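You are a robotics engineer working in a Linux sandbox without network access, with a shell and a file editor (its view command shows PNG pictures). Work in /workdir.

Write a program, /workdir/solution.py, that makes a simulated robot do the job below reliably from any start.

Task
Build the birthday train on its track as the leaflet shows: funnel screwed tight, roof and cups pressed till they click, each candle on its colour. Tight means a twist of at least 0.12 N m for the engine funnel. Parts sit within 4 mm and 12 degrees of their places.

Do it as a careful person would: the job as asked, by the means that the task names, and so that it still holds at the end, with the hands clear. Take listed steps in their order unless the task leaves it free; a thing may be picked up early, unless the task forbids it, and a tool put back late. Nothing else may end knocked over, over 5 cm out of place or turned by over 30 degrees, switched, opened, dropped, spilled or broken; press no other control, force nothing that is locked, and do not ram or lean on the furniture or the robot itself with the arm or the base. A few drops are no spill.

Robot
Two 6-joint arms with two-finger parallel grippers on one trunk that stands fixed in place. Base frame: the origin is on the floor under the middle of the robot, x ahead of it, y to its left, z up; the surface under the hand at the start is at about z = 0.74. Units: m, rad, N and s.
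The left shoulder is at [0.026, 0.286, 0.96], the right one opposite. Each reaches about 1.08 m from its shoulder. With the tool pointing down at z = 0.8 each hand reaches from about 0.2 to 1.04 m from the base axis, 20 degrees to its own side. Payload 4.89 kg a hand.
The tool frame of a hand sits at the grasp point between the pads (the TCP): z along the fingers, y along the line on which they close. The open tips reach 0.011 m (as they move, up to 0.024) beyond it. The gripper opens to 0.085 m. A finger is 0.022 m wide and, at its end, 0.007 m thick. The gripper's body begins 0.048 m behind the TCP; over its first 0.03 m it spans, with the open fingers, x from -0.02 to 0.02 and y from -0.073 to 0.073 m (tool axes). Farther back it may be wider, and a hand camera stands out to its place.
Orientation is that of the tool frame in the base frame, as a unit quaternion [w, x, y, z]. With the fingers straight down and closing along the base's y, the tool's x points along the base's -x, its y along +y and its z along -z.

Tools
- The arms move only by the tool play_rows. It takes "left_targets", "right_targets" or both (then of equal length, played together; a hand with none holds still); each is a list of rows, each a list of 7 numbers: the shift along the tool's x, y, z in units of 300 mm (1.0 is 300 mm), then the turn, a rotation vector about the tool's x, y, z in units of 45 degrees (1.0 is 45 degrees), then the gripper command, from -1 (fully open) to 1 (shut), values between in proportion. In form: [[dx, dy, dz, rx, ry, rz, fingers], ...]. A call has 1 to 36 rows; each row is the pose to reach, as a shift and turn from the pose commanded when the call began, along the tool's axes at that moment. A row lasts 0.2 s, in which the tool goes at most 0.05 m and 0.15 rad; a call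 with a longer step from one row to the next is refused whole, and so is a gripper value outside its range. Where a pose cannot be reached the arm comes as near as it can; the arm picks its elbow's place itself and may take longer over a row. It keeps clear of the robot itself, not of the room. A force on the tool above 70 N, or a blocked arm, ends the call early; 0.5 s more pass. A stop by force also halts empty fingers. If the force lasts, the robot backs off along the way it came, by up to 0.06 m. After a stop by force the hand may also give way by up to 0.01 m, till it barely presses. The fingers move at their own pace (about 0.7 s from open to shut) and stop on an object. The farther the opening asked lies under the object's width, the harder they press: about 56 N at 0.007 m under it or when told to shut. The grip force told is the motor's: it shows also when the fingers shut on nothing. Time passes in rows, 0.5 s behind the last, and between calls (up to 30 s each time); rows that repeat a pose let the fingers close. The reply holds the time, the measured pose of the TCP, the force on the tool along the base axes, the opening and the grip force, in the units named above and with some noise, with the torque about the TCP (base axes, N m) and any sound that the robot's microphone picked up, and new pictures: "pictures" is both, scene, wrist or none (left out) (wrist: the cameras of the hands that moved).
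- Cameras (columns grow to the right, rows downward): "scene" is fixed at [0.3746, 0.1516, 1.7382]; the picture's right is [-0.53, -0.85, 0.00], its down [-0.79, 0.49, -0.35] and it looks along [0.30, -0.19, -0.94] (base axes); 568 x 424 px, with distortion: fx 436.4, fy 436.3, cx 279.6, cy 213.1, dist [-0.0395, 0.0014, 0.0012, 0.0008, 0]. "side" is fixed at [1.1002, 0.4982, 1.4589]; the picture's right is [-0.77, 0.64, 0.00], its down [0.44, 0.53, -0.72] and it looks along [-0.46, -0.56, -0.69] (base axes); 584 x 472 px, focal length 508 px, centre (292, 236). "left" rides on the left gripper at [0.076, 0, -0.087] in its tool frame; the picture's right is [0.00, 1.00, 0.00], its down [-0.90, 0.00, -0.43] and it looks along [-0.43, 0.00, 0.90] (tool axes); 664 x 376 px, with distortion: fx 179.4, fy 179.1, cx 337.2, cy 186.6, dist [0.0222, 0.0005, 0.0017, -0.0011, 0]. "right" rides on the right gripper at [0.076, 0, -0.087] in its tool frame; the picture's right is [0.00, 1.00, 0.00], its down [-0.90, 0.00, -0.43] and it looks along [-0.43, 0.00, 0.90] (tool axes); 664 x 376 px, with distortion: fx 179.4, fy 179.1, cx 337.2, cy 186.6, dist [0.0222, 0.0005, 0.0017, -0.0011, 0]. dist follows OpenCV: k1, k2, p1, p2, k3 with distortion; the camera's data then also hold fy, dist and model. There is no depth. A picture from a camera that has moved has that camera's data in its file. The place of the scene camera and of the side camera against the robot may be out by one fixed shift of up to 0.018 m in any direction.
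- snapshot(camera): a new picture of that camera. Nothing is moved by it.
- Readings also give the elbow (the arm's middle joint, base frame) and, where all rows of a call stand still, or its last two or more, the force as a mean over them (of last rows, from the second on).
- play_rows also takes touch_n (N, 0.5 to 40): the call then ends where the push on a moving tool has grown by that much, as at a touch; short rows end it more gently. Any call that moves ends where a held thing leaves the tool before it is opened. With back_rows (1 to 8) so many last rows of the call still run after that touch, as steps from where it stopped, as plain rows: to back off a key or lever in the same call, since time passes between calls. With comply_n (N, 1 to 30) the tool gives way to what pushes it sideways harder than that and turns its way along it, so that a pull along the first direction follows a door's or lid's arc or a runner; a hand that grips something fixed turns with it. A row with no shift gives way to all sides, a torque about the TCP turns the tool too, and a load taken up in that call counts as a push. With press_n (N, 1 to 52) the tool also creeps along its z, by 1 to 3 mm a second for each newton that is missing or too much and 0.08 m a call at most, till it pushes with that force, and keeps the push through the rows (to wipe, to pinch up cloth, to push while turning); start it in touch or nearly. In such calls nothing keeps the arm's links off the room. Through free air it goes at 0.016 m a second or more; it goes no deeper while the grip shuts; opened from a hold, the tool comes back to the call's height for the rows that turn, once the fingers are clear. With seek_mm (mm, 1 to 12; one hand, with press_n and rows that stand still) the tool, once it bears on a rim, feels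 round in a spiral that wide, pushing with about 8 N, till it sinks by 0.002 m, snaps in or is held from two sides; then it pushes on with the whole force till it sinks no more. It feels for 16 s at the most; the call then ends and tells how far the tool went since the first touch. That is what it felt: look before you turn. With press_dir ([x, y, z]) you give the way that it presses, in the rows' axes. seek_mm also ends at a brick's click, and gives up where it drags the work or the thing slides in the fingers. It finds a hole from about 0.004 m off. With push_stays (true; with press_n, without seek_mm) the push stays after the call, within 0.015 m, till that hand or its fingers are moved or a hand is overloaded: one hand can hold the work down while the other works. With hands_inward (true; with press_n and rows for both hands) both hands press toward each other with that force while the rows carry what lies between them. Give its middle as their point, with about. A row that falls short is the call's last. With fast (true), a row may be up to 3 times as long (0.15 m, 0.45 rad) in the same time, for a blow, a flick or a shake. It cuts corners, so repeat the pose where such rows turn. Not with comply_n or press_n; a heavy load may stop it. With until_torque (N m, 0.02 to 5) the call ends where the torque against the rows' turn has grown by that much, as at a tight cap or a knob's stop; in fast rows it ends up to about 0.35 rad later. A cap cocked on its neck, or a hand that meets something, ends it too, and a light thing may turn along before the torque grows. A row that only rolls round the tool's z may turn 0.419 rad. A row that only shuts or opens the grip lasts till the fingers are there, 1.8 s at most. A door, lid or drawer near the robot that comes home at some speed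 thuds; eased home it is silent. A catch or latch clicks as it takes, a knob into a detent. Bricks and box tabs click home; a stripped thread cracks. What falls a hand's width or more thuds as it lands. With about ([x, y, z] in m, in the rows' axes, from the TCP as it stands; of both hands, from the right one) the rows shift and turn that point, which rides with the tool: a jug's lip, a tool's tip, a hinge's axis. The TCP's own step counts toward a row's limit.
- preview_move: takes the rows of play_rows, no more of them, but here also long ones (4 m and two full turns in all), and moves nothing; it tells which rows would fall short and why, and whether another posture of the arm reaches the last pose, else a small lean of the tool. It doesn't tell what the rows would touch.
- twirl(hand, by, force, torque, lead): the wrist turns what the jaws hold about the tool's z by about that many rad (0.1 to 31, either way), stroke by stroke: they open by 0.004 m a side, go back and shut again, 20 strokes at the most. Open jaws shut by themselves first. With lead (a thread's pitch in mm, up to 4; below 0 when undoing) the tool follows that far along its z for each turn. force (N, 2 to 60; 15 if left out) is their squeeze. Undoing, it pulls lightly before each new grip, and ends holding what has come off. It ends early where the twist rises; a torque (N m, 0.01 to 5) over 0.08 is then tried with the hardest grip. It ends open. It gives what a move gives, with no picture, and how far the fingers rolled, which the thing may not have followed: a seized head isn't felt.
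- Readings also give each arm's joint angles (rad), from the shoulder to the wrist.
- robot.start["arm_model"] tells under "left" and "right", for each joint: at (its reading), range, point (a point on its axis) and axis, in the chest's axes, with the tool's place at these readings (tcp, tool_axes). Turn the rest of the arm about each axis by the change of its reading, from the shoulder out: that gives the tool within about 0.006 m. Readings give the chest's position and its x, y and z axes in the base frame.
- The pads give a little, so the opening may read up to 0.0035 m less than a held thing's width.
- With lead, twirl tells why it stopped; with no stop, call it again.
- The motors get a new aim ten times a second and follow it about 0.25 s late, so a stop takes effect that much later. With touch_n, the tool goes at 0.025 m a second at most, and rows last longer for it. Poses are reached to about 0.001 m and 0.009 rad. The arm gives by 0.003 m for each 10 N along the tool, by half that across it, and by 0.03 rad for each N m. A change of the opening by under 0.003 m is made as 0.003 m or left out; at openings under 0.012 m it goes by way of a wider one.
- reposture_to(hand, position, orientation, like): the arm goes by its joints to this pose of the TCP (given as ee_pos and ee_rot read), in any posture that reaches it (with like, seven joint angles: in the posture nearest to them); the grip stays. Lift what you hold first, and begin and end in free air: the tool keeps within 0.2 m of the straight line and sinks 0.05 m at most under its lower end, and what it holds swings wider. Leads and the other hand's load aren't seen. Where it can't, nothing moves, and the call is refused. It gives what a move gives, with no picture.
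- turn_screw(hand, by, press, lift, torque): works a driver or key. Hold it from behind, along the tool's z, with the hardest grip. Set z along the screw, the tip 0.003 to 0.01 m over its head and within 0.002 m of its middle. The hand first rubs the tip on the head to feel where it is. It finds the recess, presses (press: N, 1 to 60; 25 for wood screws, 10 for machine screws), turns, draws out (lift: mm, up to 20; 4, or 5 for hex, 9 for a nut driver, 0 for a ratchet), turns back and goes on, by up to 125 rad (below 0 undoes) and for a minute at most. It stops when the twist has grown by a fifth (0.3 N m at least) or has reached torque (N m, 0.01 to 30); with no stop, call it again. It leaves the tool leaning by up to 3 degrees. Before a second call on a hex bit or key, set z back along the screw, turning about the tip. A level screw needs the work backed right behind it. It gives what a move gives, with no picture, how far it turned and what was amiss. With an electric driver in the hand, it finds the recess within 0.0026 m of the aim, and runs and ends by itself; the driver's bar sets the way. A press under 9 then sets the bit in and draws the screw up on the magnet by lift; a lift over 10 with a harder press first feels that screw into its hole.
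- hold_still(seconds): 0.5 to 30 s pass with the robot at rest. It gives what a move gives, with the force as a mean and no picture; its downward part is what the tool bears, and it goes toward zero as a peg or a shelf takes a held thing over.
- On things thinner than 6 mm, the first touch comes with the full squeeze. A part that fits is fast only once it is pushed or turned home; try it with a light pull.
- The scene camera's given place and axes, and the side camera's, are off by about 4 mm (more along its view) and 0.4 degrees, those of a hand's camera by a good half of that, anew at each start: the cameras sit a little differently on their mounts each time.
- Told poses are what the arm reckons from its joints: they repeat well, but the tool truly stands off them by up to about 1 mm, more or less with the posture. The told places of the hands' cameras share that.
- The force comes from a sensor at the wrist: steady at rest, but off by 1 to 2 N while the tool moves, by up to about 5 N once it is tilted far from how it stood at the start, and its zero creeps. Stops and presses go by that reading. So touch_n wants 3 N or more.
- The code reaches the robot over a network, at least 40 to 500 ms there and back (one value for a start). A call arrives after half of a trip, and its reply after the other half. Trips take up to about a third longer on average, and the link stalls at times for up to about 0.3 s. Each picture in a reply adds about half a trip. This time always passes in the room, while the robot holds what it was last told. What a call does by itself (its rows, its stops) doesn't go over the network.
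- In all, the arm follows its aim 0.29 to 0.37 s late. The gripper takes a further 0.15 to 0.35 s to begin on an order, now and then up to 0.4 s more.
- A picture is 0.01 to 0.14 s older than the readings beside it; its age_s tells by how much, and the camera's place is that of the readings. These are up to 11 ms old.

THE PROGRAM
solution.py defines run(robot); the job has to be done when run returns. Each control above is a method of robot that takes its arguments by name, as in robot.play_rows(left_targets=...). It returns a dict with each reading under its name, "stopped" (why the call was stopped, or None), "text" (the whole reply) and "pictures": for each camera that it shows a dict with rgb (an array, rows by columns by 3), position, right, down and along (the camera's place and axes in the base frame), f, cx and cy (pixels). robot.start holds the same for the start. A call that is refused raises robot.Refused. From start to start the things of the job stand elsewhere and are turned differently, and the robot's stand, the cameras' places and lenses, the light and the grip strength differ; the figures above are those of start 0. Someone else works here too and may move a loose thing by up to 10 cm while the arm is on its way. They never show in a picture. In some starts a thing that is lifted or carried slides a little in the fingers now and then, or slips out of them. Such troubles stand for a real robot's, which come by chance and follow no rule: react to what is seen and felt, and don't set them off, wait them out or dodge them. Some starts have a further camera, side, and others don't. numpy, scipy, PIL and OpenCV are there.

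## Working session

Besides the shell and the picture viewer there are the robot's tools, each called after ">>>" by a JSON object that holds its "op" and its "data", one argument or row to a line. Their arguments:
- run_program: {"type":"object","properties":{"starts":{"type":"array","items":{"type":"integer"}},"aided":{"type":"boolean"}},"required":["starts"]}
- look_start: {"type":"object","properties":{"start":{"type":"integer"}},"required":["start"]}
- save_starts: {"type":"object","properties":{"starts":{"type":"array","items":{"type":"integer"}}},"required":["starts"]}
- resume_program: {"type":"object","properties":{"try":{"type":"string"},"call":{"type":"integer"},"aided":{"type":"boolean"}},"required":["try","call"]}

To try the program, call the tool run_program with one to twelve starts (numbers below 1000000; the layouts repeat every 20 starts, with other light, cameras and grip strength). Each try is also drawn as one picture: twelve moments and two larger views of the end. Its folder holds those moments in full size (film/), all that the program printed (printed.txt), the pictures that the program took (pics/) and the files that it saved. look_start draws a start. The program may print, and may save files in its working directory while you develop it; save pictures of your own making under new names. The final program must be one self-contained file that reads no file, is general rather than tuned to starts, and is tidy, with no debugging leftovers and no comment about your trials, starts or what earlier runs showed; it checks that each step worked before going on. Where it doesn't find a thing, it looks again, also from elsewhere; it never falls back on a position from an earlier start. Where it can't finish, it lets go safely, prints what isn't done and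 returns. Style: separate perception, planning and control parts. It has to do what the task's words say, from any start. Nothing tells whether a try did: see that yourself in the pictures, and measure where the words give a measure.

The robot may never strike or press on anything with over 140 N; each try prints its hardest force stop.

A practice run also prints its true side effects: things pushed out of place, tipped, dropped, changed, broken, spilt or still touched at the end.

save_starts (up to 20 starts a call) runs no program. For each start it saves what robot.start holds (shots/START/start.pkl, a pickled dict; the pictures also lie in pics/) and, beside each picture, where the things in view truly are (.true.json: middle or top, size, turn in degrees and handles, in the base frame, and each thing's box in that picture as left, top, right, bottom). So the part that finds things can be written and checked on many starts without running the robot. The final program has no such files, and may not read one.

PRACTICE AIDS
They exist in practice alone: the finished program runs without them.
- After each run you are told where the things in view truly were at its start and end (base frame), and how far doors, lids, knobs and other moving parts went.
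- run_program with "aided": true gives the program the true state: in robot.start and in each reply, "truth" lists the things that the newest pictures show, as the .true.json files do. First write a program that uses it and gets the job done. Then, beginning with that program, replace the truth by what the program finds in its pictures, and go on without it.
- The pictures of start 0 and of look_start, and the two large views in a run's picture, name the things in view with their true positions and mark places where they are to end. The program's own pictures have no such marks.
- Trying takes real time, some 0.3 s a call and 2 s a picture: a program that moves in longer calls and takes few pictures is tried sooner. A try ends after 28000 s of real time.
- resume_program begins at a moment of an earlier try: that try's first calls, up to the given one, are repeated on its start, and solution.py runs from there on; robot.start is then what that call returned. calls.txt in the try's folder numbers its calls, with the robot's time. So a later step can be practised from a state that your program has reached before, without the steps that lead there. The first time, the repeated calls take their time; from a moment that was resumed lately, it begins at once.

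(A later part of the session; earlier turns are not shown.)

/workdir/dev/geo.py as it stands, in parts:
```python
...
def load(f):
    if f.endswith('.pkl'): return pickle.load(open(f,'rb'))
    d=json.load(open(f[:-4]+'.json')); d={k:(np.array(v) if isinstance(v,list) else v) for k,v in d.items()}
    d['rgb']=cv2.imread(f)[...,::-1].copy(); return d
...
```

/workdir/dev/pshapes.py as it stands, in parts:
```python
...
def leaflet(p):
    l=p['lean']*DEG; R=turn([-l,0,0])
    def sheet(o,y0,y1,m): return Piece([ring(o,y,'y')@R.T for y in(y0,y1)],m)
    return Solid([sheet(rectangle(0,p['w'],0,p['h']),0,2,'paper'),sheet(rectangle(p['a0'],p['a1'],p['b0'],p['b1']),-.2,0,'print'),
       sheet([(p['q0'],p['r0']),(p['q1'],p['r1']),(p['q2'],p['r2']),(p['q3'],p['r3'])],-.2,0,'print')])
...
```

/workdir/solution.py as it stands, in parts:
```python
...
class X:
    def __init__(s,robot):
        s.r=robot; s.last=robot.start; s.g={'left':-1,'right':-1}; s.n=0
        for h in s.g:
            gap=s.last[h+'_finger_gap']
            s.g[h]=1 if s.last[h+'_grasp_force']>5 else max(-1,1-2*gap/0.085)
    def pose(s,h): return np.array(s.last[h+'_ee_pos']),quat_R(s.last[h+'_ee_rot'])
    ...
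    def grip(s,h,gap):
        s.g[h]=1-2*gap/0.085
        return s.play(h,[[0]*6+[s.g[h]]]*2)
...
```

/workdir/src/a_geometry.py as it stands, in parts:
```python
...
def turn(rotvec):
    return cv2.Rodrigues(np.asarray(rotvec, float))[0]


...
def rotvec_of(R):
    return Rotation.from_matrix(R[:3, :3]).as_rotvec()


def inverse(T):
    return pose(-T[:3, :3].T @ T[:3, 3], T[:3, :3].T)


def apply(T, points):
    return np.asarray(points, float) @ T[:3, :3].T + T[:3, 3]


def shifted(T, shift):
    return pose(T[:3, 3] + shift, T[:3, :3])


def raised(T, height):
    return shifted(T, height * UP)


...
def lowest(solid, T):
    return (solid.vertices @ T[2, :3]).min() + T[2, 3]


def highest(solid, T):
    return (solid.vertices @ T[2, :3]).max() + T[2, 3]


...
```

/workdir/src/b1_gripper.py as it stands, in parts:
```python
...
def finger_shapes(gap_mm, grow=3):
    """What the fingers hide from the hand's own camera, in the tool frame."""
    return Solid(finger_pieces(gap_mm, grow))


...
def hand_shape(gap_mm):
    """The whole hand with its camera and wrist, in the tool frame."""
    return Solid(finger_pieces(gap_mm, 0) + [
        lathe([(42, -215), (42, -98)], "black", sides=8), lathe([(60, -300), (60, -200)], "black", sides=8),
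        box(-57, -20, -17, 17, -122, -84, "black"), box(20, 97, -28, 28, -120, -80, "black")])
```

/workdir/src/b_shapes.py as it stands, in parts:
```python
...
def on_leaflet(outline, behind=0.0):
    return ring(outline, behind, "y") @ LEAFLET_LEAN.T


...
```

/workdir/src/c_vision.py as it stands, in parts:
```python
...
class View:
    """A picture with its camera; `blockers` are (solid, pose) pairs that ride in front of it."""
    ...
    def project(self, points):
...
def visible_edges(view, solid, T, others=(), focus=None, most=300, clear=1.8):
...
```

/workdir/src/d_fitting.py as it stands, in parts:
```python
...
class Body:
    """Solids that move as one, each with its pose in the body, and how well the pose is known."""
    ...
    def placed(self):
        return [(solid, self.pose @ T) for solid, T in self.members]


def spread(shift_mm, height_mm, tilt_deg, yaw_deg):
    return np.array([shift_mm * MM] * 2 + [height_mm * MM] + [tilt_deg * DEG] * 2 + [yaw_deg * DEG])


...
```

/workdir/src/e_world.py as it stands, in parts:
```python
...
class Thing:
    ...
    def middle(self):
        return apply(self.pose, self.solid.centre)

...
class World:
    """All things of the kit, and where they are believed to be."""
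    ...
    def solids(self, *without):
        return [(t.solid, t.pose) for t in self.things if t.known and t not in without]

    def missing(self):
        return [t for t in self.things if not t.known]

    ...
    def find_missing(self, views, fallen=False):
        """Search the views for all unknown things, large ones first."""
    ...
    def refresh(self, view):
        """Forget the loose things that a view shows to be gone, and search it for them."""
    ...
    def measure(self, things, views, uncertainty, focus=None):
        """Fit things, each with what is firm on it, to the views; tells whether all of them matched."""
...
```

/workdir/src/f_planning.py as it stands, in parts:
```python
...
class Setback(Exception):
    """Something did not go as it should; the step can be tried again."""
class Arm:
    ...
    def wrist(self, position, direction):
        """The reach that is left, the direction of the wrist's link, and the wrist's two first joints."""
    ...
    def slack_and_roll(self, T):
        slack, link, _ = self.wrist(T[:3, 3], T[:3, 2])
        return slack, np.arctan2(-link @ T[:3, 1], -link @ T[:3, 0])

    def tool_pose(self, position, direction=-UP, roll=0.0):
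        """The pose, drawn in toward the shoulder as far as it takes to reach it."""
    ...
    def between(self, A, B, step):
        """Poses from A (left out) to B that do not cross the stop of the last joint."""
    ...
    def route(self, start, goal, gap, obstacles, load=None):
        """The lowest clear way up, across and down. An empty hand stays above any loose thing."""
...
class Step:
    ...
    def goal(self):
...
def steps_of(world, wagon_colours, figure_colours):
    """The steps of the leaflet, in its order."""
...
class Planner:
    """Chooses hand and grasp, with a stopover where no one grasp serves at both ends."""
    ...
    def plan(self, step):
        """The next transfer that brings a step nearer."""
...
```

```bash
cd /workdir; cat > src/g_control.py <<'E'


# =============================================================================
# Control: one hand
# =============================================================================

def tool_of(reading, side):
    w, x, y, z = reading[f"{side}_ee_rot"]
    return pose(reading[f"{side}_ee_pos"], Rotation.from_quat([x, y, z, w]).as_matrix())


def camera_of(picture):
    u, _, vt = np.linalg.svd(np.column_stack([picture["right"], picture["down"], picture["along"]]))
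    return pose(picture["position"], u @ vt)


class Link:
    """The connection to the robot and its newest readings."""

    def __init__(self, robot):
        self.robot, self.reading = robot, robot.start

    def call(self, name, **arguments):
        try:
            self.reading = getattr(self.robot, name)(**arguments)
        except self.robot.Refused as refusal:
            raise Setback(f"the robot refused {name}: {refusal}") from refusal
        return self.reading


class Hand:
    """One arm with its gripper and camera."""
    known = True

    def __init__(self, link, side):
        start = link.reading
        self.link, self.side = link, side
        self.arm = Arm(start["arm_model"][side], pose(start["chest position"], np.array(start["chest axes"]).T))
        self.mount = inverse(self.pose) @ camera_of(start["pictures"][side])
        self.told_mount = self.mount[:3, :3]
        self.home = self.arm.tool_pose((0.42, np.copysign(0.52, self.arm.base[1]), TABLE_Z + 0.33))
        self.asked_gap, self.load, self.calibrated = FULL_GAP, None, False

    @property
    def pose(self):
        return tool_of(self.link.reading, self.side)

    @property
    def gap(self):
        return self.link.reading[f"{self.side}_finger_gap"]

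    @property
    def force(self):
        return np.array(self.link.reading[f"{self.side}_force"])

    def is_above(self, T):
        return np.linalg.norm((self.pose - T)[:2, 3]) < 0.02 and np.abs((self.pose - T)[:3, :3]).max() < 0.15

    def play(self, poses, **options):
        """Go through tool poses in one call; tells why it stopped early, if it did."""
        steps = inverse(self.pose) @ np.array(poses)
        fingers = float(np.clip(1 - 2 * self.asked_gap / FULL_GAP, -1, 1))
        rows = [[*(T[:3, 3] / 0.3).tolist(), *(rotvec_of(T) / (45 * DEG)).tolist(), fingers] for T in steps]
        return self.link.call("play_rows", **{f"{self.side}_targets": rows}, **options)["stopped"]

    def follow(self, path):
        """Follow a path through free air, in steps as long as a row allows."""
        path = [self.pose] + list(path)
        while len(path) > 1:
            rows, last, k = [], path[0], 0
            while k + 1 < len(path) and len(rows) < 18:
                k += 1
                rows += line(last, path[k], 0.03 if self.load else 0.045)
                last = path[k]
            stopped = self.play(rows + rows[-1:])
            if stopped:
                raise Setback(f"the {self.side} hand was stopped: {stopped}")
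            path = [self.pose] + path[k + 1:]

    def move(self, goal):
        """A short straight move, corrected until the hand stands at the goal."""
        for _ in range(3):
            off = inverse(self.pose) @ goal
            if np.linalg.norm(off[:3, 3]) < 0.25 * MM and np.linalg.norm(rotvec_of(off)) < 0.2 * DEG:
                return
            self.follow([goal])

    def feel(self, goal, step, force):
        """Move straight until the goal or a touch; tells whether something was touched."""
        rows = line(self.pose, goal, step)
        for k in range(0, len(rows), 30):
            if self.play(rows[k:k + 30], touch_n=force):
                return True
        return False

    def press(self, force, rows=5, **options):
        """Push straight down with a force."""
        self.play([self.pose] * rows, press_n=force, press_dir=(-UP @ self.pose[:3, :3]).tolist(), **options)

    def set_gap(self, gap):
        if abs(gap - self.asked_gap) > 0.5 * MM:
            self.asked_gap = float(np.clip(gap, 0, FULL_GAP))
            self.play([self.pose] * 2)

    def look(self):
        picture = self.link.call("snapshot", camera=self.side)["pictures"][self.side]
        tool = pose(self.pose[:3, 3], camera_of(picture)[:3, :3] @ self.told_mount.T)
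        view = View(picture, tool @ self.mount, [(finger_shapes(round(self.gap / MM)), tool)])
        if self.load:
            view.blockers.append((self.load.solid, self.load.pose))
        return view

    def facing(self, target, direction, roll, distance, angle=10 * DEG):
        """The tool pose from which the camera sees a point, `angle` off the tool's axis toward the fingers."""
        T = self.arm.tool_pose(target - 0.1 * direction, direction, roll)
        sight = self.mount[:3, 3] + distance * np.array([-np.sin(angle), 0, np.cos(angle)])
        return self.arm.tool_pose(target - T[:3, :3] @ sight, direction, self.arm.slack_and_roll(T)[1])


def line(A, B, step):
    """Poses from A (left out) straight to B."""
    shift, spin = (B - A)[:3, 3], rotvec_of(inverse(A) @ B)
    count = 1 + int(max(np.linalg.norm(shift) / step, np.linalg.norm(spin) / 0.13))
    return [pose(A[:3, 3] + s * shift, A[:3, :3] @ turn(s * spin)) for s in np.linspace(0, 1, count + 1)[1:]]
E
cat > src/h_job.py <<'E'


# =============================================================================
# Control: the job
# =============================================================================

ATTEMPTS = 6
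ON_TABLE = spread(5, 0.6, 0.4, 6)
IN_HOLE = spread(3, 0.6, 2, 4)
SURVEY = {"left": [(0.5, 0.22, 0), (0.82, 0.3, 0), (0.72, -0.05, 20)], "right": [(0.5, -0.27, 0), (0.82, -0.35, 0)]}


class Builder:
    def __init__(self, robot):
        self.link, self.world = Link(robot), World()
        self.hands = [Hand(self.link, side) for side in ("left", "right")]
        self.planner = Planner(self.world, self.hands)

    # ---- moving about

    def obstacles(self, hand):
        others = [(hand_shape(round(h.gap / MM)), h.pose) for h in self.hands if h is not hand]
        return self.world.solids(hand.load) + others

    def is_clear(self, hand, T, margin=15 * MM):
        return hand.arm.is_clear(T, hand.gap, self.obstacles(hand), margin, hand.load, margin)

    def travel(self, hand, goal):
        for other in self.hands:
            if other is not hand:
                self.park(other)
        hand.follow(hand.arm.route(hand.pose, goal, hand.gap, self.obstacles(hand), hand.load))

    def park(self, hand):
        if np.linalg.norm((hand.pose - hand.home)[:3, 3]) > 0.02:
            hand.follow(hand.arm.route(hand.pose, hand.home, hand.gap, self.obstacles(hand), hand.load))

    def look_at(self, hand, target, tilt=0.0, roll=0.0, distance=0.17):
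        """A picture of a point, from as near as there is room; the tool tilts away from its camera."""
        level = hand.arm.tool_pose(target, -UP, roll)
        direction = level[:3, :3] @ (-np.sin(tilt), 0, np.cos(tilt))
        for extra in np.arange(0, 0.3, 0.02):
            T = hand.facing(target, direction, roll, distance + extra)
            if self.is_clear(hand, T, 25 * MM):
                self.travel(hand, T)
                return hand.look()
        raise Setback("there is no room to look")

    def two_views(self, hand, hover):
        """Pictures from beside a hover pose and from the pose itself, where the hand then stays."""
        views = []
        for height, (x, y) in itertools.product((0, 0.03, 0.07), ((-70, 0), (-35, 55), (-35, -55), (0, 60), (0, -60), (50, 0))):
            aside = raised(shifted(hover, hover[:3, :3] @ (x, y, 0) * (MM, MM, 0)), height)
            if self.is_clear(hand, aside):
                self.travel(hand, aside)
                views.append(hand.look())
                break
        self.travel(hand, hover)
        return views + [hand.look()]

    # ---- getting to know the table

    def survey(self):
        """Look over the table from above everything; returns the views of each hand."""
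        views = {}
        for hand in self.hands:
            views[hand] = []
            for x, y, tilt in SURVEY[hand.side]:
                self.travel(hand, hand.arm.tool_pose((x, y, TABLE_Z + 0.31), turn([0, -tilt * DEG, 0]) @ -UP))
                views[hand].append(hand.look())
        return views

    def calibrate(self, hand):
        """Find how the camera sits on the hand, from pictures all round a loose vehicle; returns its error."""
        vehicles = [t for t in [self.world.chassis, *self.world.wagons.values()] if t.known]
        target = min(vehicles, key=lambda t: np.linalg.norm(t.middle[:2] - (0.55, 0.3 * hand.arm.base[1])))
        views = [self.look_at(hand, target.middle, tilt * DEG, roll, distance)
                 for roll, tilt, distance in ((-2.3, 0, 0.17), (-1.1, 30, 0.15), (0, 0, 0.26), (1.1, 30, 0.15), (2.3, 0, 0.17))]
        self.world.refresh(views[-1])
        bodies = [Body([(t.solid, np.eye(4))], t.pose, spread(8, 0.6, 0.1, 6)) for t in [target]]
        error = fit_bodies(views, bodies, self.world.solids(target), (12, 8, 5, 3, 2.5), np.repeat([2.5 * MM, 0.3 * DEG], 3))
        log("calibrate", hand, target, bodies, views, error)
        if bodies[0].match < MATCHED:
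            raise Setback("the camera could not be calibrated")
        target.put(bodies[0].pose)
        hand.mount = hand.mount @ error
        return error

    def read_leaflet(self):
        target = apply(self.world.leaflet.pose, on_leaflet([(260, 50)])[0] * MM)
        hand = max(self.hands, key=lambda h: h.arm.wrist(target, -UP)[0])
        for distance in (0.2, 0.16, 0.25):
            view = self.look_at(hand, target, 45 * DEG, 0, distance)
            orders = self.world.read_leaflet(view)
            log("leaflet", view, orders)
            if orders:
                return orders
        raise Setback("the leaflet cannot be read")

    def prepare(self):
        views = self.survey()
        every_view = sum(views.values(), [])
        self.world.find_missing(every_view)
        log("survey", self.world, every_view)
        for hand in self.hands[::-1]:
            error = self.calibrate(hand)
            for view in views[hand]:
                view.camera = view.camera @ error
        for thing in self.world.things:
            if thing.known and thing is not self.world.leaflet:
                self.world.measure([thing], every_view, spread(8, 0.5, 0.1, 6))
        return steps_of(self.world, *self.read_leaflet())

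    # ---- taking a part

    def pick(self, step):
        """Measure the part from close by and take it; returns the transfer that was begun."""
        part, world = step.part, self.world
        transfer = self.planner.plan(step)
        for _ in range(5):
            hand, hold = transfer.hand, transfer.pick
            hand.set_gap(hold.opening)
            above = highest(part.solid, part.pose) + 0.02 - lowest(hand_shape(round(hold.opening / MM)), hold.tool)
            hover = raised(hold.tool, above)
            hover = hand.arm.between(hover, hover, 1)[0]
            views = self.two_views(hand, hover)
            world.refresh(views[-1])
            seen = self.settle(part, views)
            log("pick", part, views, seen, world)
            transfer = self.planner.plan(step)
            if seen and transfer.hand is hand and hand.is_above(transfer.pick.tool):
                break
        else:
            raise Setback(f"the {part.name} is not where it was")
        hold = transfer.pick
        hand.set_gap(hold.opening)
        hand.move(raised(hold.tool, min(above, hand.pose[2, 3] - hold.tool[2, 3]) - 10 * MM))
        if hand.feel(hold.tool, 5 * MM, 6):
            raise Setback(f"the fingers met something on the way to the {part.name}")
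        hand.move(hold.tool)
        hand.set_gap(max(transfer.grasp.width - 9 * MM, 0))
        log("grip", hand, transfer)
        if abs(hand.gap - transfer.grasp.width) > 2.5 * MM:
            raise Setback(f"the {part.name} is not between the fingers")
        part.put(hold.part, hand)
        hand.load = part
        hand.follow([raised(hand.pose, hold.lift)])
        return transfer

    def settle(self, part, views):
        world = self.world
        if part.base in world.racks:
            world.measure([part.base], views, ON_TABLE)
        return world.measure([part], views, IN_HOLE if part.base else ON_TABLE)

    # ---- putting a part in its place

    def check_grip(self, hand, view):
        part = hand.load
        view.blockers = view.blockers[:1]
        body = Body([(part.solid, np.eye(4))], part.pose, np.array([0.5 * MM, 0.3 * MM, 0.5 * MM, 0.4 * DEG, 0.5 * DEG, 0.4 * DEG]), hand.pose[:3, :3])
        fit_bodies([view], [body], self.world.solids(part))
        log("inhand", hand, part, body, view, self.world)
        part.put(body.pose, hand)

    def deliver(self, transfer):
        step, hand, world = transfer.step, transfer.hand, self.world
        part, turned = step.part, inverse(step.goal()) @ transfer.place.part

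        def seated():
            return step.goal() @ turned @ inverse(part.local)

        lift = transfer.place.lift
        if step.base:
            views = self.two_views(hand, raised(seated(), lift))
            seen = world.measure(step.references, views, ON_TABLE, step.goal()[:3, 3])
            log("target", step, views, seen, world)
            if not seen:
                raise Setback(f"the place of the {part.name} is not clear to see")
        else:
            self.travel(hand, raised(seated(), lift))
            views = [hand.look()]
        self.check_grip(hand, views[-1])
        hand.move(raised(seated(), lift - 10 * MM))
        touched = hand.feel(raised(seated(), -1.5 * MM), 2 * MM, 5)
        log("felt", hand, seated(), touched)
        if hand.pose[2, 3] - seated()[2, 3] > 2 * MM and step.finish not in ("screw", "click"):
            hand.press(10, seek_mm=3)
            log("sought", hand, seated())
        if step.finish == "click":
            for force in (15, 30, 45):
                hand.press(force)
                log("pressed", hand, seated())
                if "click" in self.link.reading["text"]:
                    break
        if step.finish == "screw":
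            for _ in range(3):
                self.link.call("twirl", hand=hand.side, by=25, force=20, torque=0.2, lead=1.5)
                log("twirled", hand, seated())
                if "twist" in self.link.reading["text"]:
                    break
        hand.set_gap(transfer.place.opening)
        part.put(step.goal() @ turned, step.base)
        hand.load = None
        hand.follow([raised(hand.pose, highest(part.solid, part.pose) + 0.02 - lowest(hand_shape(round(hand.gap / MM)), hand.pose))])
        log("placed", step, hand, hand.look(), world)
        part.firm = step.finish != "rest"

    def carry_out(self, step):
        while True:
            transfer = self.pick(step)
            self.deliver(transfer)
            if transfer.step is step:
                return

    def build(self):
        steps = self.prepare()
        for step in steps:
            self.carry_out(step)
            log("done", self, step)
        for hand in self.hands:
            self.park(hand)


def run(robot):
    Builder(robot).build()
E
cat > dev/logger.py <<'E'
import pickle, time
_N=[0]
def _f(v,k=1000,d=2): return '('+' '.join(f'{x*k:.{d}f}' for x in v)+')'
def _d(A,B):
    return _f(A[:3,3]-B[:3,3])+_f(rotvec_of(A[:3,:3]@B[:3,:3].T),57.3)
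def _ov(view,placed,centre,half=70,s=3,name=''):
    pts=[]
    for i,(so,T) in enumerate(placed):
        if np.linalg.norm(apply(T,so.centre)-centre)>so.radius+.06: continue
        e=visible_edges(view,so,T,placed[:i]+placed[i+1:],most=400)
        if len(e.points): pts.append(view.project(apply(T,e.points)))
    c=view.project(np.array(centre)); lo=np.clip(c-half,0,np.maximum(view.size-2*half,0)).astype(int); hi=lo+2*half
    im=np.clip(view.rgb[lo[1]:hi[1],lo[0]:hi[0],::-1]*150,0,255).astype(np.uint8)
    im=cv2.resize(im,None,fx=s,fy=s,interpolation=cv2.INTER_CUBIC)
    for P in pts:
        for u in ((P-lo+.5)*s-.5).round().astype(int):
            if 0<=u[0]<im.shape[1] and 0<=u[1]<im.shape[0]: im[u[1],u[0]]=(0,255,0)
    cv2.putText(im,name,(2,12),0,0.45,(0,0,255),1)
    return im
def _save(name,views,placed,centre,**k):
    _N[0]+=1
    cv2.imwrite(f'ov{_N[0]:03d}_{name.replace(" ","_")}.jpg',np.hstack([_ov(v,placed,centre,name=name,**k) for v in views]))
def _extra(hand):
    t=hand.link.reading['text'].split('\n')
    return ' | '.join(l for l in t if not l.startswith(('left','right','chest','t:')))[:400]
_fit=fit_bodies; LAST={}
def fit_bodies(views,bodies,*a,**k):
    old=[b.pose for b in bodies]; r=_fit(views,bodies,*a,**k)
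    LAST['fit']=' '.join(f'm{b.match:.2f}{_d(b.pose,o)}' for b,o in zip(bodies,old)); return r
def log(what,*a):
    if what=='calibrate':
        hand,target,bodies,views,e=a; print('CAL',hand.side,target.name,LAST['fit'],_f(e[:3,3]),_f(rotvec_of(e),57.3)); _save('cal',views,bodies[0].placed(),bodies[0].pose[:3,3],s=2)
    elif what=='leaflet':
        print('LEAF',a[1],LAST['fit']); cv2.imwrite('leaf.jpg',np.clip(a[0].rgb[...,::-1]*150,0,255))
    elif what=='survey': print('SURVEY missing',[t.name for t in a[0].missing()])
    elif what=='pick':
        part,views,seen,world=a; print('--',part.name,'seen',seen,LAST['fit'],_f(part.pose[:3,3],1,3)); _save('pick '+part.name,views,world.solids(),part.middle)
    elif what=='grip':
        hand,tr=a; print('  grip',hand.side,tr.grasp.grip.axis,'tilt %.0f gap %.1f'%(np.degrees(np.arccos(min(1,-hand.pose[2,2]))),hand.gap*1000),'F',_f(hand.force,1,1),'N',hand.link.reading[hand.side+'_grasp_force'])
    elif what=='inhand':
        hand,part,body,view,world=a; d=inverse(hand.pose); print('  inhand m%.2f'%body.match,_d(d@body.pose,part.local)); _save('inhand '+part.name,[view],body.placed()+world.solids(part),part.middle)
    elif what=='target':
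        step,views,seen,world=a; print('  target',seen,LAST['fit']); _save('target '+step.part.name,views,world.solids(step.part),step.goal()[:3,3])
    elif what in('felt','sought','pressed','twirled'):
        hand,T=a[:2]; r=hand.link.reading; print('  '+what,_d(hand.pose,T),'F',_f(hand.force,1,1),'M',r[hand.side+'_wrist_torque'],'gap %.1f'%(hand.gap*1000),_extra(hand))
    elif what=='placed':
        step,hand,view,world=a; p=step.part
        b=Body([(p.solid,np.eye(4))],p.pose,spread(2,2,2,4)); fit_bodies([view],[b],world.solids(p)); print('  placed',LAST['fit']); _save('placed '+p.name,[view],world.solids(),p.middle)
    elif what=='done': print('  t',a[0].link.reading['t'],'cpu %.0f'%time.process_time())
E
cat > dev/build.py <<'E'
import glob,sys,re
src=[open(f).read() for f in sorted(glob.glob('/workdir/src/*.py'))]
s=''.join(src)
if 'final' in sys.argv:
    s=''.join(l for l in s.splitlines(True) if not re.match(r'\s*log\(',l))
else:
    s+='\n\n'+open('/workdir/dev/logger.py').read()
    for f in sys.argv[1:]: s+='\n\n'+open(f).read()
open('/workdir/solution.py','w').write(s); compile(s,'solution.py','exec'); print(len(s.splitlines()),'lines')
E
python dev/build.py
```

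```text
1698 lines
```

>>> {"op": "run_program", "data": {
  "starts": [1]
}}

```text
start 1: the program crashed; ended at 7 s after 3 calls; force stops 0; side effects: none; picture: runs/007_start1/film.png
truly, at the start (base frame, m): train track middle [0.747, -0.058, 0.759], turned -92.0 degrees; engine chassis middle [0.582, 0.35, 0.774], turned 98.0 degrees; engine boiler middle [0.81, 0.443, 0.758], turned -57.0 degrees; engine cab middle [0.647, 0.138, 0.76], turned -67.0 degrees; train wagon middle [0.582, -0.055, 0.754], turned 66.0 degrees; birthday candle middle [0.611, -0.379, 0.78], turned -86.0 degrees; train wagon middle [0.439, 0.125, 0.754], turned -47.0 degrees; birthday candle middle [0.527, -0.385, 0.78], turned -86.0 degrees; train wagon middle [0.638, -0.181, 0.754], turned -95.0 degrees; birthday candle middle [0.653, -0.376, 0.78], turned -86.0 degrees; train wagon middle [0.619, 0.065, 0.754], turned 1.0 degrees; birthday candle middle [0.569, -0.382, 0.78], turned -86.0 degrees; sun figure middle [0.786, 0.343, 0.791], turned -92.0 degrees; number figure middle [0.784, 0.278, 0.791], turned -92.0 degrees; engine funnel middle [0.408, -0.046, 0.754], turned 77.0 degrees; cab roof middle [0.409, 0.283, 0.747], turned 176.0 degrees
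truly, at the end (base frame, m): train track middle [0.747, -0.058, 0.759], turned -92.0 degrees; engine chassis middle [0.582, 0.35, 0.774], turned 98.0 degrees; engine boiler middle [0.81, 0.443, 0.758], turned -57.0 degrees; engine cab middle [0.647, 0.138, 0.76], turned -67.0 degrees; train wagon middle [0.582, -0.055, 0.754], turned 66.0 degrees; birthday candle middle [0.611, -0.379, 0.78], turned -86.0 degrees; train wagon middle [0.439, 0.125, 0.754], turned -47.0 degrees; birthday candle middle [0.527, -0.385, 0.78], turned -86.0 degrees; train wagon middle [0.638, -0.181, 0.754], turned -95.0 degrees; birthday candle middle [0.653, -0.376, 0.78], turned -86.0 degrees; train wagon middle [0.619, 0.065, 0.754], turned 1.0 degrees; birthday candle middle [0.569, -0.382, 0.78], turned -86.0 degrees; sun figure middle [0.786, 0.343, 0.791], turned -92.0 degrees; number figure middle [0.784, 0.278, 0.791], turned -92.0 degrees; engine funnel middle [0.408, -0.046, 0.754], turned 77.0 degrees; cab roof middle [0.409, 0.283, 0.747], turned 176.0 degrees
Traceback (most recent call last):
  File "solution.py", line 1647, in run
    Builder(robot).build()
    ~~~~~~~~~~~~~~~~~~~~^^
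  File "solution.py", line 1638, in build
    steps = self.prepare()
  File "solution.py", line 1522, in prepare
    views = self.survey()
  File "solution.py", line 1491, in survey
    views[hand].append(hand.look())
                       ~~~~~~~~~^^
  File "solution.py", line 1404, in look
    tool = pose(self.pose[:3, 3], camera_of(picture)[:3, :3] @ self.told_mount.T)
                ^^^^^^^^^
  File "solution.py", line 1343, in pose
    return tool_of(self.link.reading, self.side)
  File "solution.py", line 1305, in tool_of
    w, x, y, z = reading[f"{side}_ee_rot"]
                 ~~~~~~~^^^^^^^^^^^^^^^^^^
KeyError: 'left_ee_rot'
```

```bash
cd /workdir; python - <<'E'
s=open('/workdir/src/g_control.py').read()
s=s.replace('''        picture = self.link.call("snapshot", camera=self.side)["pictures"][self.side]
''','''        self.play([self.pose], pictures="wrist")
        picture = self.link.reading["pictures"][self.side]
''')
open('/workdir/src/g_control.py','w').write(s)
E
python dev/build.py
```

```text
1699 lines
```

>>> {"op": "run_program", "data": {
  "starts": [1]
}}

```text
start 1: the program crashed; ended at 600 s after 213 calls; force stops 0; side effects: train pink wagon is still touched; picture: runs/008_start1/film.png
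truly, at the start (base frame, m): train track middle [0.747, -0.058, 0.759], turned -92.0 degrees; engine chassis middle [0.582, 0.35, 0.774], turned 98.0 degrees; engine boiler middle [0.81, 0.443, 0.758], turned -57.0 degrees; engine cab middle [0.647, 0.138, 0.76], turned -67.0 degrees; train wagon middle [0.582, -0.055, 0.754], turned 66.0 degrees; birthday candle middle [0.611, -0.379, 0.78], turned -86.0 degrees; train wagon middle [0.439, 0.125, 0.754], turned -47.0 degrees; birthday candle middle [0.527, -0.385, 0.78], turned -86.0 degrees; train wagon middle [0.638, -0.181, 0.754], turned -95.0 degrees; birthday candle middle [0.653, -0.376, 0.78], turned -86.0 degrees; train wagon middle [0.619, 0.065, 0.754], turned 1.0 degrees; birthday candle middle [0.569, -0.382, 0.78], turned -86.0 degrees; sun figure middle [0.786, 0.343, 0.791], turned -92.0 degrees; number figure middle [0.784, 0.278, 0.791], turned -92.0 degrees; engine funnel middle [0.408, -0.046, 0.754], turned 77.0 degrees; cab roof middle [0.409, 0.283, 0.747], turned 176.0 degrees
truly, at the end (base frame, m): train track middle [0.747, -0.059, 0.759], turned -92.0 degrees; engine chassis middle [0.734, 0.109, 0.789], turned -91.0 degrees; engine boiler middle [0.734, 0.128, 0.798], turned -91.0 degrees; engine cab middle [0.733, 0.076, 0.793], turned -91.0 degrees; train wagon middle [0.734, 0.003, 0.792], turned -91.0 degrees; birthday candle middle [0.611, -0.379, 0.78], turned -86.0 degrees; train wagon middle [0.439, 0.125, 0.754], turned -47.0 degrees; birthday candle middle [0.527, -0.385, 0.78], turned -86.0 degrees; train wagon middle [0.638, -0.181, 0.754], turned -95.0 degrees; birthday candle middle [0.653, -0.376, 0.78], turned -86.0 degrees; train wagon middle [0.619, 0.065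, 0.754], turned 1.0 degrees; birthday candle middle [0.569, -0.382, 0.78], turned -86.0 degrees; sun figure middle [0.786, 0.343, 0.791], turned -92.0 degrees; number figure middle [0.784, 0.278, 0.791], turned -92.0 degrees; engine funnel middle [0.734, 0.127, 0.825], turned 81.0 degrees; cab roof middle [0.734, 0.073, 0.82], turned 179.0 degrees
0.61 (0.02 -0.15 -0.04)(-0.03 0.04 -0.00)
  felt (-0.13 0.25 2.10)(-0.04 -0.18 -0.22) F (0.7 -0.4 1.2) M [0.09, 0.06, 0.02] gap 25.9 stopped in row 8 (left hand): the force on the tool changed by as much as was asked; the commanded pose now lies on the row's line, as far along as the tool got
  twirled (1.97 -0.95 0.20)(-0.06 0.09 -150.00) F (0.3 0.0 -0.1) M [0.01, 0.07, 0.01] gap 38.1 fingers rolled: 18.326 | strokes: 7
  twirled (1.47 -0.55 0.30)(0.66 0.22 46.51) F (0.1 0.0 -0.1) M [0.02, 0.02, 0.0] gap 38.1 fingers rolled: 0.646 | strokes: 2 | stopped: the twist at the wrist rose to the torque asked for
  placed m0.75(0.46 -0.94 -1.26)(-0.60 -0.20 0.19)
  t 485.5 cpu 29
-- roof seen True m0.92(0.31 0.19 0.71)(-0.02 -0.17 0.15) (0.409 0.283 0.741)
  grip left y tilt 0 gap 41.9 F (0.1 -0.3 0.3) N 42.9
  target True m0.62(-0.39 -0.66 -0.55)(0.22 0.45 0.98)
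  inhand m0.78 (-0.04 0.30 0.27)(0.01 0.20 0.07)
  felt (-0.01 -0.27 1.68)(0.16 -0.16 -0.11) F (-0.2 0.3 1.4) M [-0.01, -0.02, 0.02] gap 41.9 stopped in row 7 (left hand): the force on the tool changed by as much as was asked; the commanded pose now lies on the row's line, as far along as the tool got
  pressed (0.09 -0.27 0.28)(0.04 -0.27 -0.11) F (-1.9 0.2 12.4) M [0.03, 0.1, 0.01] gap 41.9 heard: snap
  pressed (0.49 -0.57 -2.52)(0.04 -0.62 -0.11) F (-4.5 1.4 26.3) M [0.03, 0.14, 0.02] gap 41.9 
  pressed (1.39 -0.47 -8.32)(0.39 -0.96 -0.11) F (-5.6 1.0 43.5) M [0.36, 0.13, 0.02] gap 41.9 
  placed m0.46(-1.26 0.89 -0.83)(1.70 -0.26 -0.98)
  t 544.4 cpu 31
-- pink wagon seen True m0.73(-0.50 0.22 -0.20)(-0.02 -0.12 0.04) (0.582 -0.055 0.740)
  grip right y tilt 1 gap 46.7 F (-0.6 -0.3 -0.2) N 48.4
  target False m0.79(-1.18 -0.25 -0.46)(-0.09 0.10 0.11) m0.01(-0.01 0.47 0.03)(-0.01 0.03 -0.45)
Traceback (most recent call last):
  File "solution.py", line 1648, in run
    Builder(robot).build()
    ~~~~~~~~~~~~~~~~~~~~^^
  File "solution.py", line 1641, in build
    self.carry_out(step)
    ~~~~~~~~~~~~~~^^^^^^
  File "solution.py", line 1634, in carry_out
    self.deliver(transfer)
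    ~~~~~~~~~~~~^^^^^^^^^^
  File "solution.py", line 1601, in deliver
    raise Setback(f"the place of the {part.name} is not clear to see")
<run_path>.Setback: the place of the pink wagon is not clear to see
```

```bash
cd /workdir; cat runs/008_start1/printed.txt | head -40 | cut -c1-200; cat > dev/mont.py <<'E'
import sys,glob,cv2,numpy as np
sys.path.insert(0,'/workdir/dev')
# mont.py run width pattern...
run=sys.argv[1]; W=int(sys.argv[2]); sc=float(sys.argv[3]); fs=[f for p in sys.argv[4:] for f in sorted(glob.glob(f'/workdir/runs/{run}/*{p}*.jpg'))]
rows=[[]]
for f in fs:
    im=cv2.resize(cv2.imread(f),None,fx=sc,fy=sc,interpolation=cv2.INTER_AREA)
    if sum(i.shape[1] for i in rows[-1])+im.shape[1]>W and rows[-1]: rows.append([])
    rows[-1].append(im)
R=[np.hstack([np.pad(i,((0,max(j.shape[0] for j in r)-i.shape[0]),(0,0),(0,0))) for i in r]) for r in rows]
w=max(r.shape[1] for r in R); cv2.imwrite('/workdir/view/a.png',np.vstack([np.pad(r,((0,0),(0,w-r.shape[1]),(0,0))) for r in R]))
E
python dev/mont.py 008_start1 1700 1 target_cab target_roof placed_roof placed_funnel target_pink
```

```text
SURVEY missing []
CAL right pink wagon m0.76(-2.33 4.29 -0.20)(-0.01 -0.01 -0.46) (-0.35 0.70 -0.65) (-0.06 0.11 -0.01)
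CAL left purple wagon m0.67(-3.32 3.58 0.01)(-0.00 0.01 -5.32) (1.99 -0.73 -0.42) (0.07 0.09 0.09)
LEAF None m0.90(6.41 12.32 -2.49)(0.65 -0.06 0.86)
[ WARN:0@137.255] global loadsave.cpp:1063 imwrite_ Unsupported depth image for selected encoder is fallbacked to CV_8U.
LEAF [('pink', 'teal', 'yellow', 'purple'), ('orange', 'green')] m0.84(-1.54 8.34 2.80)(0.67 -0.36 0.84)
-- chassis seen True m0.81(0.61 -0.05 -0.29)(0.04 0.05 -0.06) (0.583 0.351 0.740)
  grip left y tilt 0 gap 46.7 F (0.4 0.1 0.5) N 43.3
  target True m0.74(1.01 3.68 0.46)(0.04 -0.07 0.02)
  inhand m0.73 (-0.15 0.31 -0.35)(-0.03 0.16 0.19)
  felt (0.14 -0.37 -0.51)(-0.06 -0.17 -0.16) F (-0.2 1.1 2.9) M [0.07, 0.16, 0.03] gap 46.7 
  placed m0.77(0.35 0.68 0.98)(0.77 -0.28 -0.01)
  t 230.7 cpu 23
-- cab seen True m0.76(-1.12 3.37 0.12)(-0.06 -0.01 0.56) (0.648 0.138 0.740)
  grip left y tilt 0 gap 33.9 F (0.3 0.1 0.4) N 42.9
  target True m0.77(-0.04 -0.13 0.03)(-0.06 -0.12 0.10)
  inhand m0.74 (-0.02 0.09 -0.23)(0.06 -0.03 0.05)
  felt (0.38 -0.19 -0.00)(-0.04 0.06 -0.16) F (-0.2 0.5 3.4) M [-0.03, 0.08, 0.02] gap 33.9 
  placed m0.82(-0.26 0.15 0.89)(0.05 0.24 -0.03)
  t 285.2 cpu 25
-- boiler seen True m0.84(1.18 0.23 -0.52)(0.05 -0.02 0.58) (0.809 0.446 0.740)
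  grip left y tilt 0 gap 32.8 F (-0.1 0.3 0.5) N 42.5
  target True m0.70(0.26 0.28 0.04)(0.11 0.04 -0.09)
  inhand m0.77 (0.00 0.19 -0.53)(-0.01 0.02 -0.11)
  felt (-0.76 0.16 -0.59)(0.10 0.21 -0.04) F (0.1 -0.2 1.6) M [0.01, 0.04, 0.02] gap 32.8 
  placed m0.47(-1.10 0.60 -0.03)(-0.17 0.21 0.08)
  t 340.6 cpu 27
-- funnel seen True m0.88(0.04 0.43 0.18)(0.04 0.07 -0.01) (0.409 -0.046 0.740)
  grip left y tilt 0 gap 25.9 F (0.3 0.1 0.3) N 43.9
  target True m0.51(-0.30 -0.02 0.23)(-0.15 -0.01 0.69)
  inhand m0.61 (0.02 -0.15 -0.04)(-0.03 0.04 -0.00)
  felt (-0.13 0.25 2.10)(-0.04 -0.18 -0.22) F (0.7 -0.4 1.2) M [0.09, 0.06, 0.02] gap 25.9 stopped in row 8 (left hand): the force on the tool changed by as much as was asked; the commanded pose now l
  twirled (1.97 -0.95 0.20)(-0.06 0.09 -150.00) F (0.3 0.0 -0.1) M [0.01, 0.07, 0.01] gap 38.1 fingers rolled: 18.326 | strokes: 7
  twirled (1.47 -0.55 0.30)(0.66 0.22 46.51) F (0.1 0.0 -0.1) M [0.02, 0.02, 0.0] gap 38.1 fingers rolled: 0.646 | strokes: 2 | stopped: the twist at the wrist rose to the torque asked for
  placed m0.75(0.46 -0.94 -1.26)(-0.60 -0.20 0.19)
  t 485.5 cpu 29
-- roof seen True m0.92(0.31 0.19 0.71)(-0.02 -0.17 0.15) (0.409 0.283 0.741)
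  grip left y tilt 0 gap 41.9 F (0.1 -0.3 0.3) N 42.9
  target True m0.62(-0.39 -0.66 -0.55)(0.22 0.45 0.98)
  inhand m0.78 (-0.04 0.30 0.27)(0.01 0.20 0.07)
```

View /workdir/view/a.png

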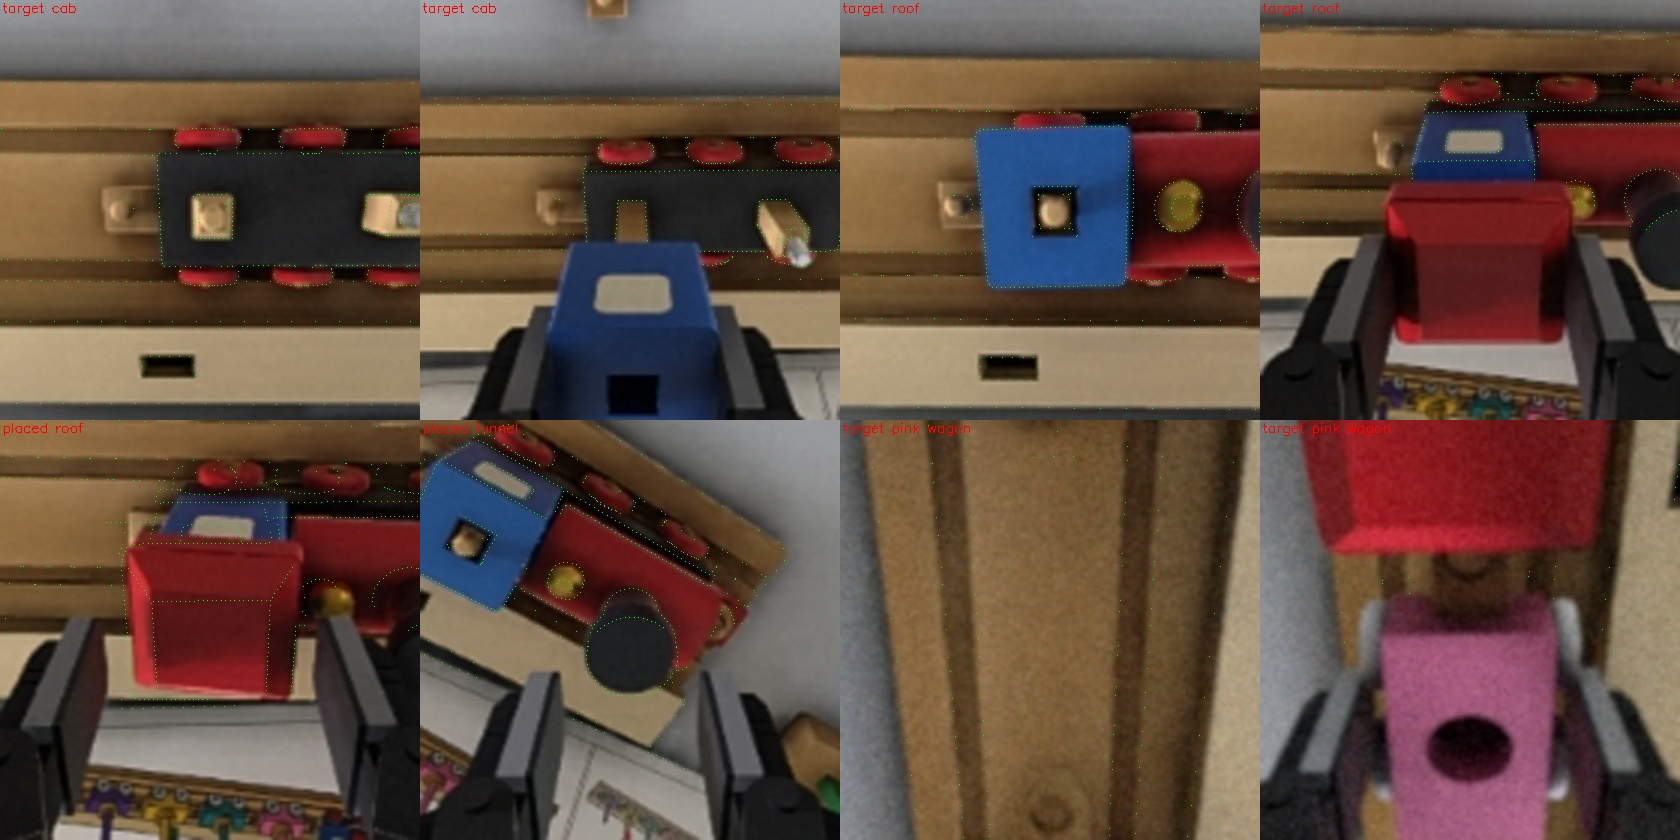

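```bash
cd /workdir; awk '{printf "%s:%.1f%s ", $1, $2-p, substr($4,1,1); p=$2}' runs/008_start1/calls.txt | cut -c1-1500; echo; ls -l --time-style=full-iso runs/008_start1/ov00[1235]* runs/008_start1/ov02* | awk '{print $7,$9}'; ls runs/008_start1/pics | wc -l
```

```text
1:3.9p 2:2.6p 3:1.1p 4:4.5p 5:1.2p 6:4.9p 7:1.3p 8:1.2p 9:4.9p 10:3.5p 11:3.8p 12:1.1p 13:4.6p 14:1.1p 15:20.2p 16:3.5p 17:1.2p 18:5.1p 19:1.7p 20:1.2p 21:4.1p 22:1.2p 23:4.1p 24:1.1p 25:5.2p 26:2.1p 27:1.2p 28:5.9p 29:4.8p 30:4.8p 31:4.3p 32:1.2p 33:4.9p 34:2.0p 35:1.1p 36:4.1p 37:1.2p 38:4.1p 39:1.2p 40:5.1p 41:1.7p 42:1.2p 43:8.7p 44:4.5p 45:4.8p 46:3.1p 47:1.2p 48:3.6p 49:1.2p 50:2.2p 51:4.8p 52:4.4p 53:4.7p 54:1.8p 55:1.1p 56:2.5p 57:1.2p 58:1.9p 59:1.4p 60:1.3p 61:3.6p 62:1.4p 63:1.3p 64:1.4p 65:2.6p 66:1.3p 67:4.9p 68:3.9p 69:1.2p 70:2.5p 71:1.1p 72:2.0p 73:1.3p 74:1.4p 75:2.7p 76:1.8p 77:1.5p 78:1.2p 79:2.5p 80:5.0p 81:3.9p 82:1.2p 83:2.5p 84:1.2p 85:1.9p 86:1.4p 87:1.3p 88:2.2p 89:1.3p 90:1.4p 91:1.3p 92:1.8p 93:1.3p 94:4.0p 95:1.2p 96:2.3p 97:1.2p 98:2.2p 99:1.4p 100:1.3p 101:6.4p 102:1.8p 103:1.3p 104:1.2p 105:2.1p 106:4.8p 107:3.2p 108:1.1p 109:2.4p 110:1.1p 111:1.7p 112:1.4p 113:1.3p 114:2.6p 115:1.3p 116:1.4p 117:1.3p 118:1.8p 119:1.4p 120:4.7p 121:2.0p 122:1.1p 123:2.3p 124:1.2p 125:2.5p 126:1.3p 127:1.4p 128:5.6p 129:1.7p 130:1.6p 131:1.1p 132:2.5p 133:4.8p 134:2.6p 135:1.2p 136:2.3p 137:1.1p 138:1.8p 139:1.3p 140:1.4p 141:1.8p 142:1.3p 143:1.4p 144:1.3p 145:2.7p 146:1.3p 147:4.9p 148:2.1p 149:1.2p 150:2.3p 151:1.2p 152:2.6p 153:1.4p 154:1.3p 155:2.7p 156:68.1t 157:24.2t 158:1.6p 159:1.3p 160:1.2p 161:2.3p 162:4.8p 163:1.8p 164:1.1p 165:2.3p 166:1.2p 167:1.7p 168:1.4p 169:1.3p 170:1.8p 171:1.3p 172:1.4p 173:1.3p 174:2.2p 175:1.3p 176:4.9p 177:3.0p 178:1.1p 179

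00:14:03.297795246 runs/008_start1/ov001_cal.jpg
00:14:38.510912197 runs/008_start1/ov002_cal.jpg
00:15:16.218768110 runs/008_start1/ov003_pick_chassis.jpg
00:15:44.167077564 runs/008_start1/ov005_inhand_chassis.jpg
00:20:37.077829985 runs/008_start1/ov020_target_roof.jpg
00:20:37.370683737 runs/008_start1/ov021_inhand_roof.jpg
00:21:05.563237577 runs/008_start1/ov022_placed_roof.jpg
00:21:21.499914667 runs/008_start1/ov023_pick_pink_wagon.jpg
00:21:55.455134403 runs/008_start1/ov024_target_pink_wagon.jpg
100
```

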